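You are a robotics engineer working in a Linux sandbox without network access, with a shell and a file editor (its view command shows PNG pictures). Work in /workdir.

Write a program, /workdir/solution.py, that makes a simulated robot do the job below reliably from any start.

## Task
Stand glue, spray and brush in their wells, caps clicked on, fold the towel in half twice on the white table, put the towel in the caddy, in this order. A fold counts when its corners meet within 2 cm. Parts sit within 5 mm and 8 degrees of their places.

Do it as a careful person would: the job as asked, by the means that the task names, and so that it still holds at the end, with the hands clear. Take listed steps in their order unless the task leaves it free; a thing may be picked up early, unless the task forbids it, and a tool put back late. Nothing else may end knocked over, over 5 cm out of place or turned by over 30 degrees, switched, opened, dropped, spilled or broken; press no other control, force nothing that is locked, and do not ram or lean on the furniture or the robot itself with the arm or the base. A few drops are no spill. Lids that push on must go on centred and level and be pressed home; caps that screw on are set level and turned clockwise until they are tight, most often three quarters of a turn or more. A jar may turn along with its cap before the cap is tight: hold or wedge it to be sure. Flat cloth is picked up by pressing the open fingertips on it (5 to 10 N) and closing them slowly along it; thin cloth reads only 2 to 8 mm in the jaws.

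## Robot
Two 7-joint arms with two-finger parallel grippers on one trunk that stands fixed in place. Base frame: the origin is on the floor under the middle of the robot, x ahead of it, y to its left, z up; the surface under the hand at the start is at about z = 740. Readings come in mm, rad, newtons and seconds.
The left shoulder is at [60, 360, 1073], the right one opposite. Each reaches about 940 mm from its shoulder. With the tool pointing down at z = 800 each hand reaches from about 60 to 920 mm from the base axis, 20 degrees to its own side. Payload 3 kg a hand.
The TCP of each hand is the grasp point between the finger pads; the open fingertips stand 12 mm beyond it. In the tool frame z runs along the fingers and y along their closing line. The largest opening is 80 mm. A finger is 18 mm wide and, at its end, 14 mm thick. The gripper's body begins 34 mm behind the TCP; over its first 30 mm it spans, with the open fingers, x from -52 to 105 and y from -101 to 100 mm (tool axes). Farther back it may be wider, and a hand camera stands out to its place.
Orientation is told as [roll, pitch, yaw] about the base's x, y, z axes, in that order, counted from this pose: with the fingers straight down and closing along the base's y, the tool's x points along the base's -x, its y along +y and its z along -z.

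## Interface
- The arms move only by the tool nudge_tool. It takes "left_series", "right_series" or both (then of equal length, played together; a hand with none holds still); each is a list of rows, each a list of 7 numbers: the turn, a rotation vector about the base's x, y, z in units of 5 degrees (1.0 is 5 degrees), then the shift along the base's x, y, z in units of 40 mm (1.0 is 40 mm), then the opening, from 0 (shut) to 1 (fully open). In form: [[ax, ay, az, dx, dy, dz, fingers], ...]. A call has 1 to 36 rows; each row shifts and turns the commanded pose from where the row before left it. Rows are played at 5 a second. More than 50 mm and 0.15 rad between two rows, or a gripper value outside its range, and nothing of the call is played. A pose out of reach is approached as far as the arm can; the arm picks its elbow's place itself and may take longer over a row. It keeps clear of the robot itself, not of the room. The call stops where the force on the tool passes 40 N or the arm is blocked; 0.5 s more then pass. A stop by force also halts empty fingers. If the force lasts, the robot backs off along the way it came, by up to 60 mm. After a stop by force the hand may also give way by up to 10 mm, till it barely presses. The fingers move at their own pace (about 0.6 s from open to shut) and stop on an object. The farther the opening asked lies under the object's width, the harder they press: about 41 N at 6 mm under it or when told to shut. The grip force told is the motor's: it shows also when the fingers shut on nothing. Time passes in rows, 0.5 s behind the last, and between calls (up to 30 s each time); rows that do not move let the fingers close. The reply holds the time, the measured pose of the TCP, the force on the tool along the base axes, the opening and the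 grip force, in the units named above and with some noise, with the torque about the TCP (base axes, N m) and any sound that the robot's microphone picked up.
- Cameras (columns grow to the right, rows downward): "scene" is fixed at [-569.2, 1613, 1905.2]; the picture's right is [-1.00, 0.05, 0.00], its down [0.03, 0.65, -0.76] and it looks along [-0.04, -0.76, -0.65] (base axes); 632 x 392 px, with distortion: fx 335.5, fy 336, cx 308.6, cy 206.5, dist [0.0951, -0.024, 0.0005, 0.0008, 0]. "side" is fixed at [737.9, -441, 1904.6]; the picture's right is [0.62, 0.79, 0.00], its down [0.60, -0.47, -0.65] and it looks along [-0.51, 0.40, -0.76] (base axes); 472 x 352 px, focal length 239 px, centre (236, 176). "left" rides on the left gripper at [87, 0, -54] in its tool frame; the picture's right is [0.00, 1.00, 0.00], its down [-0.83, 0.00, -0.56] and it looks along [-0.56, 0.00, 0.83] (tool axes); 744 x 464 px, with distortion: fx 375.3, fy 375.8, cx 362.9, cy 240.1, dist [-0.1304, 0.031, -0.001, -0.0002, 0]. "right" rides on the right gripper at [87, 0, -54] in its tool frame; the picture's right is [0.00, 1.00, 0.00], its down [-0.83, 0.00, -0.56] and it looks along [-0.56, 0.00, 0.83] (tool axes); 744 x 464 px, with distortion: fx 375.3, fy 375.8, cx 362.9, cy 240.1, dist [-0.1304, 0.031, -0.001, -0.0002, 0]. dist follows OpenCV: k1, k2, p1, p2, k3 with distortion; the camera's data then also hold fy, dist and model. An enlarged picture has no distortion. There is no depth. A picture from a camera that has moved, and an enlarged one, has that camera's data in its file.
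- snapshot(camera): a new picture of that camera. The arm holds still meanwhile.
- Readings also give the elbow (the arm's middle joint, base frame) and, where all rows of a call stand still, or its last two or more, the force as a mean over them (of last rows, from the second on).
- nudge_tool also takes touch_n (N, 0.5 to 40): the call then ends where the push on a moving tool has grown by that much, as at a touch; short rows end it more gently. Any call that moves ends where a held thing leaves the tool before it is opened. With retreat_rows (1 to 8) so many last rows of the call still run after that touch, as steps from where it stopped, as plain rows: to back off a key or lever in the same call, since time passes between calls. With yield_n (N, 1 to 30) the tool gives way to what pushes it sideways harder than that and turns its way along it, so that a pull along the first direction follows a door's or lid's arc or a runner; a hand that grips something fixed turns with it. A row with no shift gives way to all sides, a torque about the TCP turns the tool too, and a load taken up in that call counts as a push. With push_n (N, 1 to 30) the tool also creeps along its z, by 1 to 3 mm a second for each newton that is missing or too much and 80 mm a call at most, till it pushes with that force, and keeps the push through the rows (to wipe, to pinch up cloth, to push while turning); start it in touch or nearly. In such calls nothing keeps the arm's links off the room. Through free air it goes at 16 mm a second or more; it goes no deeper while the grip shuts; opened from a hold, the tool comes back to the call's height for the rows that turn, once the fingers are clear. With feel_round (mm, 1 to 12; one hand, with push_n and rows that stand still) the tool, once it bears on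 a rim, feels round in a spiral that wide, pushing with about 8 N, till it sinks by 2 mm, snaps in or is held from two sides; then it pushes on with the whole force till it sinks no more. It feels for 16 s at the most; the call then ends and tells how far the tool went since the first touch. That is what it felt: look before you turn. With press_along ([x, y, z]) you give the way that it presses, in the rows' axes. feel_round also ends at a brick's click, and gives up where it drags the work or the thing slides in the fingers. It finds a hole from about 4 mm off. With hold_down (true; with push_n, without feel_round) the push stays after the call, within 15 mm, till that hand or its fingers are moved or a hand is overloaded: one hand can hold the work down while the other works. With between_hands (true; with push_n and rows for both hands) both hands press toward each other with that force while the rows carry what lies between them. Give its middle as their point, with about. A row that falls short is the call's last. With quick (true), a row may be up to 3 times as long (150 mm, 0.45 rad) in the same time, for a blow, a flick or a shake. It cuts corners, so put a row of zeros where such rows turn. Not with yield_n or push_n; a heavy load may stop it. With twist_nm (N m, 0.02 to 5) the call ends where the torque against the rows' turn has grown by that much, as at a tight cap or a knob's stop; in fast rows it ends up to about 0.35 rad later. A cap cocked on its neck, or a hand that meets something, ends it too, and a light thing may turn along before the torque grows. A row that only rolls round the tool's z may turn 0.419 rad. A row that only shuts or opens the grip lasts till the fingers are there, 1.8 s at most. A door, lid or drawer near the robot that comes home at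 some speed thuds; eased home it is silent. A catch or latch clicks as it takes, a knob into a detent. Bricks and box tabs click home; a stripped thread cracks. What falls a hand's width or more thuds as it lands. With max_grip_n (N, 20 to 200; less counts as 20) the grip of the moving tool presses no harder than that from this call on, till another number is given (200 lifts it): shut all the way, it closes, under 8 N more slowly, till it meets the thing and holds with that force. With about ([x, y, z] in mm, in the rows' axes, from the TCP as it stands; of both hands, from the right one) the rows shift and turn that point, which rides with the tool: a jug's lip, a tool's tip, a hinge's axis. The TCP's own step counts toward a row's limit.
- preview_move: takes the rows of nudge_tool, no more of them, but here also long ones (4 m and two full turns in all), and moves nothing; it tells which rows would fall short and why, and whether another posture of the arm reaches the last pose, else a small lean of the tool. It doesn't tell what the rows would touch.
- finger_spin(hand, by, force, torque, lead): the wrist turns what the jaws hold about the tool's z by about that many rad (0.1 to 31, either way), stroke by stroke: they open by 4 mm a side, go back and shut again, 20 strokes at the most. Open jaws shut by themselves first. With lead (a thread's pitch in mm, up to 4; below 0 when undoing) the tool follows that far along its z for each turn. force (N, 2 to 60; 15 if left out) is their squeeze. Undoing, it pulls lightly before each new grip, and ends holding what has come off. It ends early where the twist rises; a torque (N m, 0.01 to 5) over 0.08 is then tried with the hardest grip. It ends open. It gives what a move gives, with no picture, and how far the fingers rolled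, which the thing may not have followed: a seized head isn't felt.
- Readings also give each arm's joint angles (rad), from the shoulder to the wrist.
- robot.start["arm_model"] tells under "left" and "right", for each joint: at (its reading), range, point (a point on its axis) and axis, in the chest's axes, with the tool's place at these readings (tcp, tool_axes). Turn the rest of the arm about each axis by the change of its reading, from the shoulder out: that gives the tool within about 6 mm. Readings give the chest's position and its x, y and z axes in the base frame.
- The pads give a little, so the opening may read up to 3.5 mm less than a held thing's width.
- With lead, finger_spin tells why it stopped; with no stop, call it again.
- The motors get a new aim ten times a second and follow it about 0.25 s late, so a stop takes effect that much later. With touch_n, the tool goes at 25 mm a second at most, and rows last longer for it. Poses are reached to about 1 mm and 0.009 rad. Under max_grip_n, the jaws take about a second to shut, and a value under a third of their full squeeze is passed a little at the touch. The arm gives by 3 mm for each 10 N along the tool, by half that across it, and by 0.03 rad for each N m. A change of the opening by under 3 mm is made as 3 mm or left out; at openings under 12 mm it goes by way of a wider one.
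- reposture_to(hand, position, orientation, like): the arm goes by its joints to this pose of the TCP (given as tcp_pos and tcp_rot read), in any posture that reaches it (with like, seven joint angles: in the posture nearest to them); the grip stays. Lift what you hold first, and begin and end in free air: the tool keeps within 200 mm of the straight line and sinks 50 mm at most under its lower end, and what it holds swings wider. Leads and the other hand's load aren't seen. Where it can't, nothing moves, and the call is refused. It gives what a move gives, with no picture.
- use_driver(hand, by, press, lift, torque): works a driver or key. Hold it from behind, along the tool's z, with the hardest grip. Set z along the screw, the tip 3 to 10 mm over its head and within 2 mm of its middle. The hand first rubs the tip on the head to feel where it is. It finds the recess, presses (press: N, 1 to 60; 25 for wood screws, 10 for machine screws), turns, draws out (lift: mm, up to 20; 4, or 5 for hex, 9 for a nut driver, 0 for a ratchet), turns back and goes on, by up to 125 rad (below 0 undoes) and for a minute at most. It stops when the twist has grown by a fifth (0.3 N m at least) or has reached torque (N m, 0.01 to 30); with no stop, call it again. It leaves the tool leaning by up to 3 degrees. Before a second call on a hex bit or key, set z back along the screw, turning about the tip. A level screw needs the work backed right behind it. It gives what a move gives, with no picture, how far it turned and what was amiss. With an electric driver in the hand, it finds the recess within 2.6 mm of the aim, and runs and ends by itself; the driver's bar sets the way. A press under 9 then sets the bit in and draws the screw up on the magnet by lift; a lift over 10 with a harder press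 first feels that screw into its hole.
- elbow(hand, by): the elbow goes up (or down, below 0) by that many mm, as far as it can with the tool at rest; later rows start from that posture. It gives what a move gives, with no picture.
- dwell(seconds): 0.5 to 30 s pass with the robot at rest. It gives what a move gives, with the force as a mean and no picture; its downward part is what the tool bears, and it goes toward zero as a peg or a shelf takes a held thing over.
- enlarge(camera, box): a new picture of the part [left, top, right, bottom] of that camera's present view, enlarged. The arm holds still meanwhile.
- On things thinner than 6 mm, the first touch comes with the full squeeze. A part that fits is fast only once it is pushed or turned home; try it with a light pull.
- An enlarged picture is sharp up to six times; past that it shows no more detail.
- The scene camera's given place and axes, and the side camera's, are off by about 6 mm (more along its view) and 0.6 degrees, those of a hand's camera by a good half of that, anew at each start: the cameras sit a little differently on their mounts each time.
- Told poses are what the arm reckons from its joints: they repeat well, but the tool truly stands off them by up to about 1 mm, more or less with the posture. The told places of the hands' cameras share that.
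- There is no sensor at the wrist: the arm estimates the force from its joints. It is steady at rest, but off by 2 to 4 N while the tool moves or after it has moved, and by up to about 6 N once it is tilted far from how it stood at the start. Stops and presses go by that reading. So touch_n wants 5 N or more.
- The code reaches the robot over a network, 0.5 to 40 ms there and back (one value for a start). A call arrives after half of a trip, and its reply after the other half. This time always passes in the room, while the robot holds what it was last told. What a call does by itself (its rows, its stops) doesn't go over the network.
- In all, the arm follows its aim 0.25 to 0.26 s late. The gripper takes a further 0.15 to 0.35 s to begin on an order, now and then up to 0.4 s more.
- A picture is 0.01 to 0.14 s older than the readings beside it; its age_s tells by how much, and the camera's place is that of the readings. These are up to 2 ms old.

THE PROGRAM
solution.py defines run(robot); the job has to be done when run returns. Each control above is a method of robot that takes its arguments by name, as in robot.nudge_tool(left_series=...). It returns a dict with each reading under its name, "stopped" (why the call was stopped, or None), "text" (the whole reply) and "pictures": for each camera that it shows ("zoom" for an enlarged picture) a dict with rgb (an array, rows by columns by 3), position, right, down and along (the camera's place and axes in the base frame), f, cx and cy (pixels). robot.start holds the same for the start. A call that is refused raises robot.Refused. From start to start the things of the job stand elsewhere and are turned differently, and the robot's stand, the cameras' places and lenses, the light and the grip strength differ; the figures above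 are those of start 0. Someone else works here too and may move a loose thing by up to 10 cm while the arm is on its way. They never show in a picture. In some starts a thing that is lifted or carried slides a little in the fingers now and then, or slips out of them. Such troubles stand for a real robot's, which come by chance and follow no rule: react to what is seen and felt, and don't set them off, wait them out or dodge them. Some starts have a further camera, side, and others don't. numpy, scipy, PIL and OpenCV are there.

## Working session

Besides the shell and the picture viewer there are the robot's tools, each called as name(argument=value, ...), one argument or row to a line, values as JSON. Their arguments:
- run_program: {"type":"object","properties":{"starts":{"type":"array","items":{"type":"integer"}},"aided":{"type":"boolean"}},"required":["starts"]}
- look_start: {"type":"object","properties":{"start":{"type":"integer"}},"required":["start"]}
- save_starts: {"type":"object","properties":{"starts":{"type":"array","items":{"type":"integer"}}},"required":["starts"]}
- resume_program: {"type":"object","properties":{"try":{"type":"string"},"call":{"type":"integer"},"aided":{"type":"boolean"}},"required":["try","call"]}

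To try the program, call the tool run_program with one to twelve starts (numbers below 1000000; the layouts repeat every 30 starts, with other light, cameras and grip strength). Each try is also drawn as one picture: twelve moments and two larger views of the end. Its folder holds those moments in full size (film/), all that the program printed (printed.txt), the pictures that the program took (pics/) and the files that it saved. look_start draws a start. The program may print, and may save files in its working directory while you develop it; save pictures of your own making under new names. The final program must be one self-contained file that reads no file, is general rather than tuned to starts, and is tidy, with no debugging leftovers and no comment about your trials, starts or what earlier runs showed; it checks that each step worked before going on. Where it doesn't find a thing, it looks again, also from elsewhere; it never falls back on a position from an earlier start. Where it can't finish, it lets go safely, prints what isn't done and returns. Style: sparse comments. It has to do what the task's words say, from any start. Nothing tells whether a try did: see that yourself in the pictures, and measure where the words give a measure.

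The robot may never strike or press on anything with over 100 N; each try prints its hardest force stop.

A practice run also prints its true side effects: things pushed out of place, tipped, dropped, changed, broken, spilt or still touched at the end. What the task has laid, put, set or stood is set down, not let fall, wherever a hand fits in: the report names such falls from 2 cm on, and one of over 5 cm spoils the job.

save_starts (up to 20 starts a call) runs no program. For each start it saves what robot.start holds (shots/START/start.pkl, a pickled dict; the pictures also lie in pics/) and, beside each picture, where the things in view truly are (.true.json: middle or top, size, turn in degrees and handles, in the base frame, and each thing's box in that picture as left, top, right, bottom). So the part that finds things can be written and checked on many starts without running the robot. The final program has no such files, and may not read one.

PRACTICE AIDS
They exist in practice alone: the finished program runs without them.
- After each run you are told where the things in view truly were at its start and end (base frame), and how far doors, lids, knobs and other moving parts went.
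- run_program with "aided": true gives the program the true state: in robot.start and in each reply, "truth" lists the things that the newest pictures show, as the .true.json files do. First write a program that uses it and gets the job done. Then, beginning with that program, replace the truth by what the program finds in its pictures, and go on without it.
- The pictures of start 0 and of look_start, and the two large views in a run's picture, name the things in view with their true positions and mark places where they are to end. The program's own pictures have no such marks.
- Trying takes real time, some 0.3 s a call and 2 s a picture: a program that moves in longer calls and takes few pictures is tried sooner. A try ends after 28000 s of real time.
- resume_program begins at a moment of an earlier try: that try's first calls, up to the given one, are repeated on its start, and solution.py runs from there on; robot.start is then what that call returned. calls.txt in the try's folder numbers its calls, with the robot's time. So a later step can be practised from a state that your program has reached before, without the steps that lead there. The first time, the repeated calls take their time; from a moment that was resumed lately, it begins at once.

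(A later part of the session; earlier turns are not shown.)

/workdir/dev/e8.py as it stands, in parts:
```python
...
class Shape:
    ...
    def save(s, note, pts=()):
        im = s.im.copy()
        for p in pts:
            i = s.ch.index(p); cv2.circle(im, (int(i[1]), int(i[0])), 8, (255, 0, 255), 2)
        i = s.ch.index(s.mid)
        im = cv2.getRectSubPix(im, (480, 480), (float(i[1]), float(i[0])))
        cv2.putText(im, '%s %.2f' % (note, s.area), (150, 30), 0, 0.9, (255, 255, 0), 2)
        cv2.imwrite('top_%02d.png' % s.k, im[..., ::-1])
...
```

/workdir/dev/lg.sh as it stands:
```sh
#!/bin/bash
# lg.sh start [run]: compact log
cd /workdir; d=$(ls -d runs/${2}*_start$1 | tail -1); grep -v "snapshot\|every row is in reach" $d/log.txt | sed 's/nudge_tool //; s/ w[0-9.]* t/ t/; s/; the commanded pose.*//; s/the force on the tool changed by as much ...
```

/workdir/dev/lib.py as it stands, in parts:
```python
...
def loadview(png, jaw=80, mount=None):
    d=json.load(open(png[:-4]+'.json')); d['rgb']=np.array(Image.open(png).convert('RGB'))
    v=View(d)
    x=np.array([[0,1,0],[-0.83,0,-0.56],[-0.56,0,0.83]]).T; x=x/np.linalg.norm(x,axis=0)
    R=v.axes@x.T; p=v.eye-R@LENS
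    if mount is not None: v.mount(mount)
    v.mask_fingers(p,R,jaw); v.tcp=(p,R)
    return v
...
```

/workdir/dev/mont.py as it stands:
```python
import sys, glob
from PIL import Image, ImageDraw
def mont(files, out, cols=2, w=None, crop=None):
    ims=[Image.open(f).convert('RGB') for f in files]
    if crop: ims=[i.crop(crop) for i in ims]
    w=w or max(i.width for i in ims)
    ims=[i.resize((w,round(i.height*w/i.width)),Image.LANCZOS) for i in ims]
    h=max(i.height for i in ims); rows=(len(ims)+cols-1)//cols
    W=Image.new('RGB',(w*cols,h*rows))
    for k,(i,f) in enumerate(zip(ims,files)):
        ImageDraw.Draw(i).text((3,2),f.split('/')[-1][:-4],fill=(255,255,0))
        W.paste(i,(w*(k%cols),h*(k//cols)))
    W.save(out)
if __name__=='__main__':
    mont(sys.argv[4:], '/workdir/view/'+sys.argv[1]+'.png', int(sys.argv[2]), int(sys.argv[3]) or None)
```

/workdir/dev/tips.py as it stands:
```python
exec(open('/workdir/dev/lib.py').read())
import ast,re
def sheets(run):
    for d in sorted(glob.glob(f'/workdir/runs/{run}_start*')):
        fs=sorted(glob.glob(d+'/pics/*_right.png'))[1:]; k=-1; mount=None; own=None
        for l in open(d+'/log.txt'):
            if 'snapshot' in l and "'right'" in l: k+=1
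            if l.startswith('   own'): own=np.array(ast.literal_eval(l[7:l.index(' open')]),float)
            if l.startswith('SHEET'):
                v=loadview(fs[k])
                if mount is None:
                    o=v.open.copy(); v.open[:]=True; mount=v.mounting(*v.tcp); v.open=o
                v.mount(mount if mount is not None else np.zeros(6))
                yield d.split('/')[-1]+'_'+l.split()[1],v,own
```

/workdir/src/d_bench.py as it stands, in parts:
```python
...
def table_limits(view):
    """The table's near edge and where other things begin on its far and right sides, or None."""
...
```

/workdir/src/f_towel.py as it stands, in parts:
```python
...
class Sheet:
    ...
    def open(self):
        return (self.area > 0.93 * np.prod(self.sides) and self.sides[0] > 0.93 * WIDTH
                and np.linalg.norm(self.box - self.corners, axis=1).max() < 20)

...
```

View /workdir/start0/pics/000_scene.png

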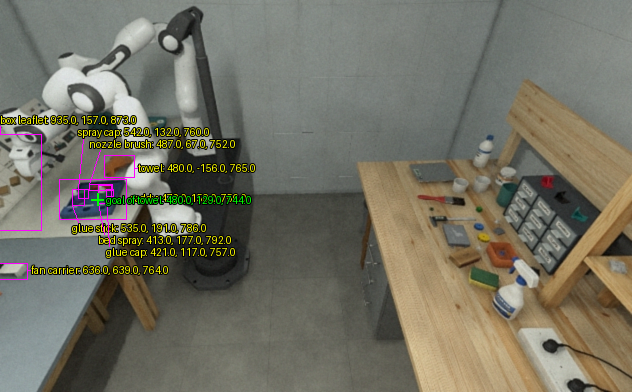

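```bash
cd /workdir && ls runs | tail -12 && ls runs/030_start1 && python3 dev/mont.py s 4 330 runs/030_start*/top_01.jpg && python3 dev/mont.py s2 5 280 runs/030_start1/top_*.jpg runs/031_start0/top_*.jpg; cat shots/0/pics/*scene.true.json | head -c 2500
```

```text
027_start0
028_start0
029_start0
030_start0
030_start1
030_start13
030_start18
030_start2
030_start3
030_start8
030_start9
031_start0
calls.txt
film
film.png
log.txt
pics
printed.txt
solution.py
top_01.jpg
top_02.jpg
top_03.jpg
top_04.jpg
top_05.jpg
top_06.jpg
top_07.jpg
top_08.jpg
top_09.jpg
top_10.jpg
{"time_s": 0.0, "things": [{"name": "glue stick", "centre": [535.0, 191.0, 786.0], "size": [26.0, 26.0, 84.0], "yaw": 7.0, "tilt": 0, "foot_top_z": [744.0, 828.0], "box": [72, 189, 84, 205]}, {"name": "bed spray", "centre": [413.0, 177.0, 792.0], "size": [33.0, 33.0, 96.0], "yaw": 7.0, "tilt": 0, "foot_top_z": [744.0, 840.0], "box": [98, 185, 111, 203]}, {"name": "nozzle brush", "centre": [487.0, 67.0, 752.0], "size": [30.0, 16.0, 103.0], "yaw": 97.0, "tilt": 90, "foot_top_z": [744.0, 760.0], "box": [89, 184, 112, 190]}, {"name": "glue cap", "centre": [421.0, 117.0, 757.0], "size": [26.0, 26.0, 27.0], "yaw": 7.0, "tilt": 0, "foot_top_z": [744.0, 771.0], "box": [106, 189, 113, 196]}, {"name": "spray cap", "centre": [542.0, 132.0, 760.0], "size": [33.0, 33.0, 32.0], "yaw": 7.0, "tilt": 0, "foot_top_z": [744.0, 776.0], "box": [78, 189, 88, 198]}, {"name": "towel", "centre": [480.0, -156.0, 765.0], "corners": [[407.0, -207.0, 741.0], [498.0, -250.0, 758.0], [510.0, -47.0, 748.0], [465.0, -49.0, 741.0]], "top_z": 810.0, "own_corners": [[434.0, -187.0, 760.0], [498.0, -250.0, 758.0], [407.0, -207.0, 741.0], [508.0, -67.0, 741.0]], "lies_open": 0.18, "box": [104, 155, 134, 177]}, {"name": "white table", "top": [646.0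, -183.0, 740.0], "size": [1213.0, 790.0], "yaw": -90.0}, {"name": "caddy", "top": [480.0, 129.0, 744.0], "size": [208.0, 208.0], "yaw": 7.0}, {"name": "caddy", "centre": [476.0, 159.0, 756.0], "size": [220.0, 280.0, 32.0], "yaw": 7.0, "tilt": 0, "foot_top_z": [740.0, 772.0], "box": [59, 179, 126, 219]}, {"name": "box leaflet", "centre": [935.0, 157.0, 873.0], "size": [420.0, 193.0, 265.0], "yaw": -90.0, "tilt": 0, "foot_top_z": [740.0, 1005.0], "box": [-40, 134, 41, 230]}, {"name": "fan carrier", "centre": [636.0, 639.0, 764.0], "size": [180.0, 44.0, 48.0], "yaw": 0.0, "tilt": 0, "foot_top_z": [740.0, 788.0], "box": [-34, 263, 27, 279]}]}
```

View /workdir/view/s.png

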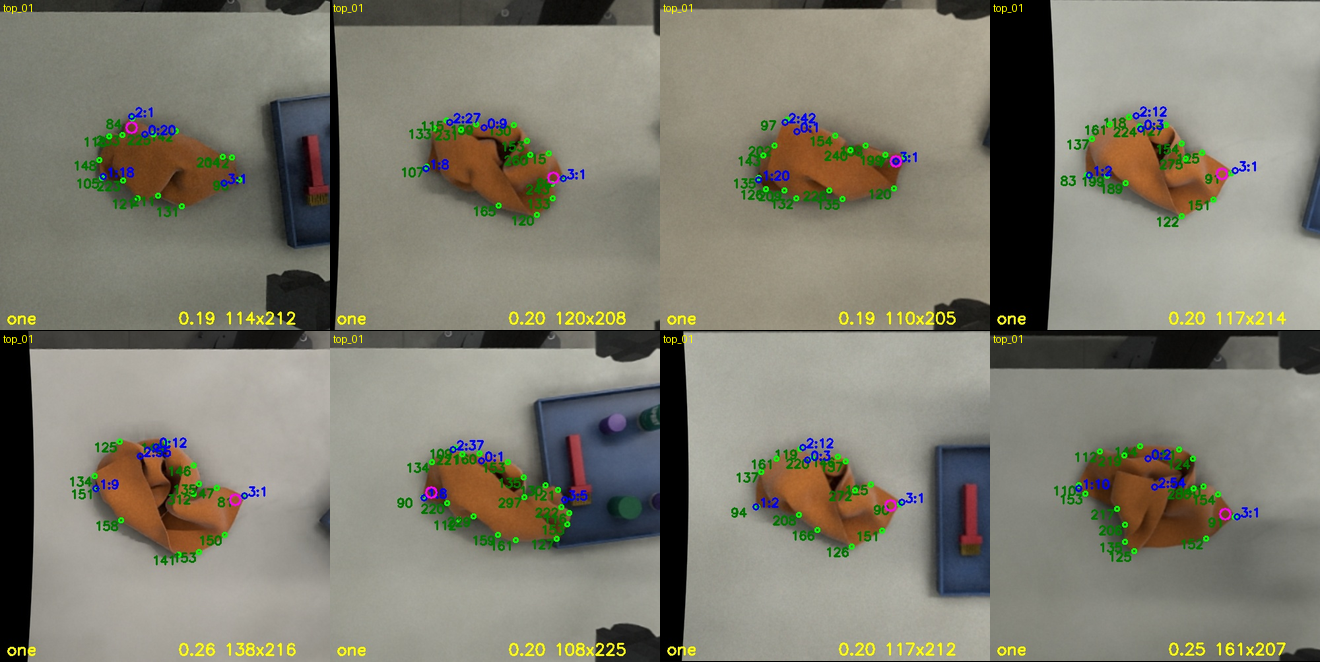

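View /workdir/view/s2.png

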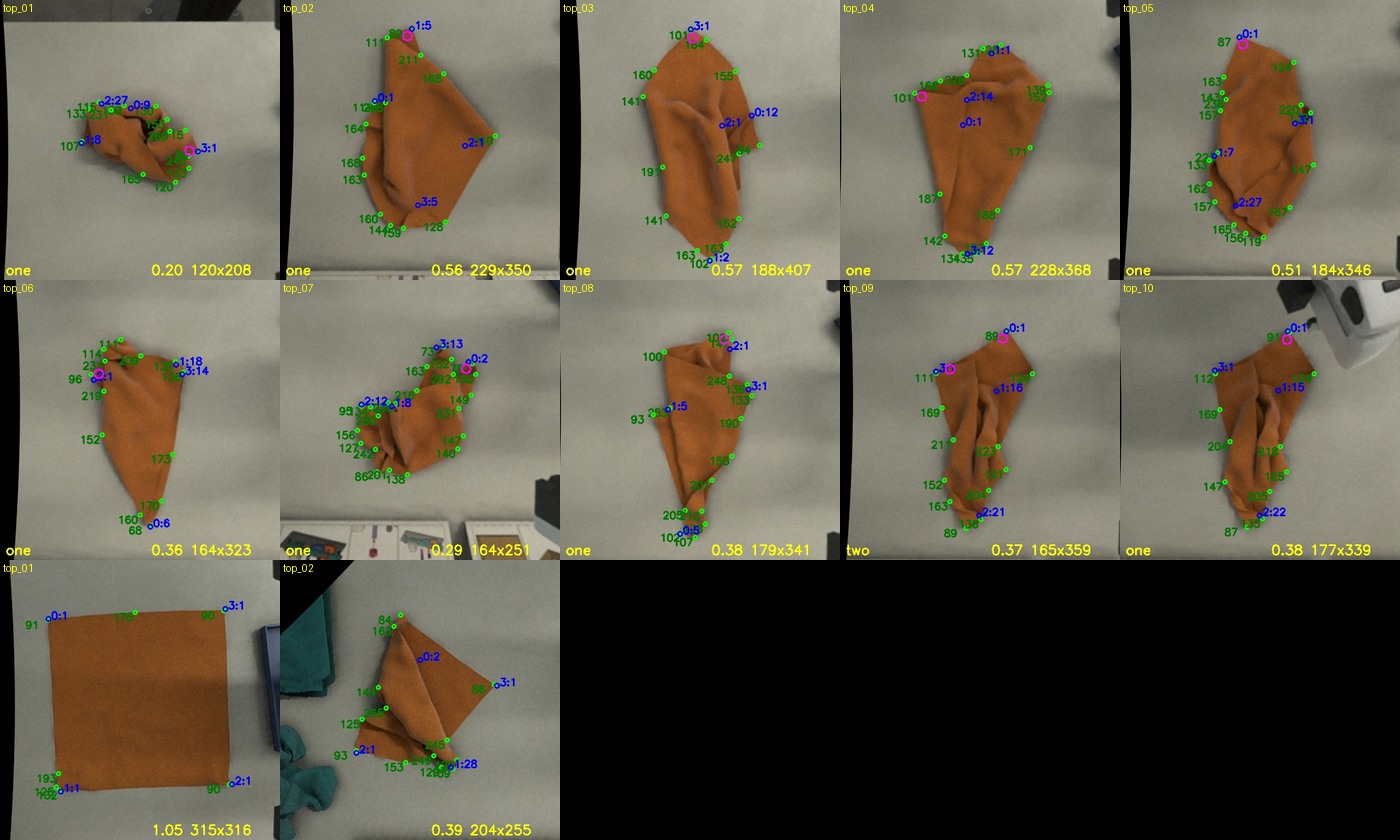

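```bash
cd /workdir && grep -h LIMITS runs/030_start*/log.txt; dev/lg.sh 0 031 | tail -16 | cut -c1-250; cat /tmp/f.py | head -60; cat > /tmp/tl.py <<'E'
exec(open('/workdir/dev/lib.py').read())
ims=[]
for s in (8,18,3):
    f=sorted(glob.glob(f'/workdir/runs/030_start{s}/pics/*_right.png'))[1]
    v=loadview(f); print(table_limits(v)); ims.append(v.rgb)
Image.fromarray(np.hstack(ims)).resize((1500,312)).save('/workdir/view/t.png')
E
python3 /tmp/tl.py
```

```text
LIMITS [ 244.  826. -522.] [646.0, -183.0, 740.0] {'left': array([ 0.3,  3.2, -5.7]), 'right': array([-3.9,  1. , -6.1])}
LIMITS [ 250.  832. -572.] [646.0, -233.0, 740.0] {'right': array([ 2.1, -0.2,  1.4])}
LIMITS [ 248.  822. -465.] [646.0, -134.0, 740.0] {'right': array([0.8, 1.2, 3.6])}
LIMITS [ 344.  922. -455.] [746.0, -333.0, 740.0] {'left': array([1.4, 0.5, 4.9]), 'right': array([-1.9,  0.7, -3.3])}
LIMITS [ 249.  831. -673.] [646.0, -333.0, 740.0] {'right': array([ 0.7, -0.7, -1. ])}
LIMITS [ 246.  824. -570.] [646.0, -233.0, 740.0] {'left': array([ -4.7,   0.2, -12.9]), 'right': array([ 0.4, -1.3, -4.4])}
LIMITS [ 347.  929. -467.] [746.0, -283.0, 740.0] {'left': array([ 3.5,  0.8, -5.1]), 'right': array([-0.1,  1. , -2.2])}
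LIMITS [ 247.  825. -522.] [646.0, -183.0, 740.0] {'right': array([-0.2, -4.2,  1.3])}
   own [[381, -366, 741], [671, -350, 755], [663, -51, 741], [351, -55, 741]] open 0.91 top 759.0 {}
   own [[381, -366, 741], [671, -350, 755], [663, -51, 741], [351, -55, 741]] open 0.91 top 759.0 {}
#14 t133.6 | L [391.8, -93.9, 1000.1] r[0, 0, -43] F[-0.1, -0.5, -0.5] w0.0 g28 | R [634.4, -316.8, 1000.1] r[0, 0, 138] F[1.3, -1.4, -0.3] w1.7 g41
#15 dwell t134.6 | L [391.3, -94.0, 1000.2] r[0, 0, -43] F[0.0, -0.9, 0.1] w0.0 g28 | R [634.2, -316.3, 1000.1] r[0, 1, 138] F[1.1, -0.3, 0.1] w1.7 g42
#16 t137.1 | L [355.0, -59.8, 1000.1] r[0, 0, -43] F[0.2, -1.9, -0.7] w0.0 g28 | R [671.3, -349.7, 1000.2] r[0, 0, 138] F[1.2, 1.2, -0.4] w1.7 g41
None 390.6147719532782 429.05443710559615
#17 dwell t138.2 | L [355.0, -60.1, 1000.2] r[0, 0, -43] F[0.2, -1.8, -0.7] w0.0 g28 | R [671.2, -349.9, 1000.1] r[0, 1, 138] F[1.2, 1.0, -0.6] w1.7 g41
#19 enlarge w0.6 {'camera': 'scene', 'box': [60, 110, 150, 173]}
#20 t142.2 | L [384.2, -35.2, 765.9] r[0, 0, -43] F[-0.3, -1.5, -0.6] w0.0 g28 | R [693.8, -317.1, 765.1] r[0, 0, 138] F[1.6, -1.1, 0.4] w1.7 g40
#21 t143.4 | L [384.8, -35.1, 765.3] r[0, 0, -43] F[-0.6, -0.6, -0.7] w30.0 g0 | R [693.7, -316.9, 765.0] r[0, 0, 138] F[2.2, 1.3, 0.0] w29.7 g0
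#22 t144.3 | L [385.1, -34.0, 810.2] r[0, 0, -42] F[0.7, -1.5, -1.6] w30.0 g0 | R [693.7, -317.5, 810.4] r[0, 0, 138] F[2.6, -0.3, -0.5] w29.7 g0
#23 t147.1 | L [429.7, 279.2, 1001.1] r[0, -1, -90] F[0.0, -2.6, -0.7] w79.8 g0
#24 t150.0 | R [511.3, -151.9, 1153.5] r[0, 25, 90] F[2.2, -0.5, -1.3] w80.1 g0
#26 t152.0 | R [620.1, -332.7, 1214.4] r[1, 25, 45] F[1.9, 0.2, -0.1] w80.1 g0
   own [[515, -384, 742], [707, -329, 768], [681, -498, 741], [561, -247, 741]] open 0.38 top 789.0 {}
SHEET 2 area 0.39 [204. 256.] [ 587. -384.] [ 5.  9. 34. 64.]
exec(open('/workdir/dev/tips.py').read())
def tips(sheet, view):
    B=ndimage.gaussian_filter1d(sheet.border,1.5,axis=0,mode='wrap')
    s=np.r_[0,np.cumsum(np.linalg.norm(np.diff(B,axis=0,append=B[:1]),axis=1))]
    t=np.arange(0,s[-1],1.0); B=np.stack([np.interp(t,s[:-1],B[:,k]) for k in range(3)],1); n=len(B)
    a,b=np.roll(B,-22,0)-B,np.roll(B,22,0)-B
    ang=np.degrees(np.arctan2(b[:,1],b[:,0])-np.arctan2(a[:,1],a[:,0]))%360
    out=[]; light=np.log(view.image.max(2)+0.05)
    for k in np.flatnonzero((ang==ndimage.minimum_filter1d(ang,41,mode='wrap'))&(ang<135)):
        arms=[];res=[];mids=[];sh=[]
        for sg in (1,-1):
            P=B[(k+sg*np.arange(6,36))%n]; m=P.mean(0); d=np.linalg.svd(P-m)[2][0]; d*=np.sign(d@(m-B[k]))
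            nrm=sg*np.cross(d,UP); arms.append(d); mids.append(m); res.append(np.std((P-m)@nrm))
            L=[view.sample(light,(P+o*nrm+742*UP)[None]).mean() for o in (-12,-3,4,14)]
            sh.append((L[3]-L[2],L[0]-L[1]))
        angle=(heading(arms[1])-heading(arms[0]))%360
        tt=np.linalg.lstsq(np.c_[arms[0],-arms[1]],mids[1]-mids[0],rcond=None)[0]; apex=mids[0]+tt[0]*arms[0]
        blunt=np.linalg.norm(B-apex,axis=1).min()
        W=np.array([[apex+i*arms[0]+j*arms[1]+742*UP for i in range(5,30,2)] for j in range(5,30,2)])
        out.append((B[k],[angle,max(res),blunt,max(x[0] for x in sh),max(abs(x[1]) for x in sh),view.sample(light,W).std()]))
    return out
D=[]
for name,v,own in sheets('030'):
    sh=find_sheet(v,900)
    for p,f in tips(sh,v):
        d=np.linalg.norm(own[:,:2]-p[:2],axis=1); D.append([d.min(),own[d.argmin(),2]-740,*f,norm(p-sh.middle),p[0]-sh.middle[0]])
D=np.array(D); np.save('/tmp/D.npy',D); y=D[:,0]<12
print(len(D),y.mean())
for j,n in enumerate(['angle','res','blunt','shadow','shade','std','dist'],2):
    print(n,np.percentile(D[y,j],[10,25,50,75,90]),np.percentile(D[~y,j],[10,25,50,75,90]))
(np.float64(350.7), np.float64(924.7), np.float64(-470.6))
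(np.float64(343.4), np.float64(917.4), np.float64(-477.4))
(np.float64(247.8), np.float64(825.8), np.float64(-566.0))
```

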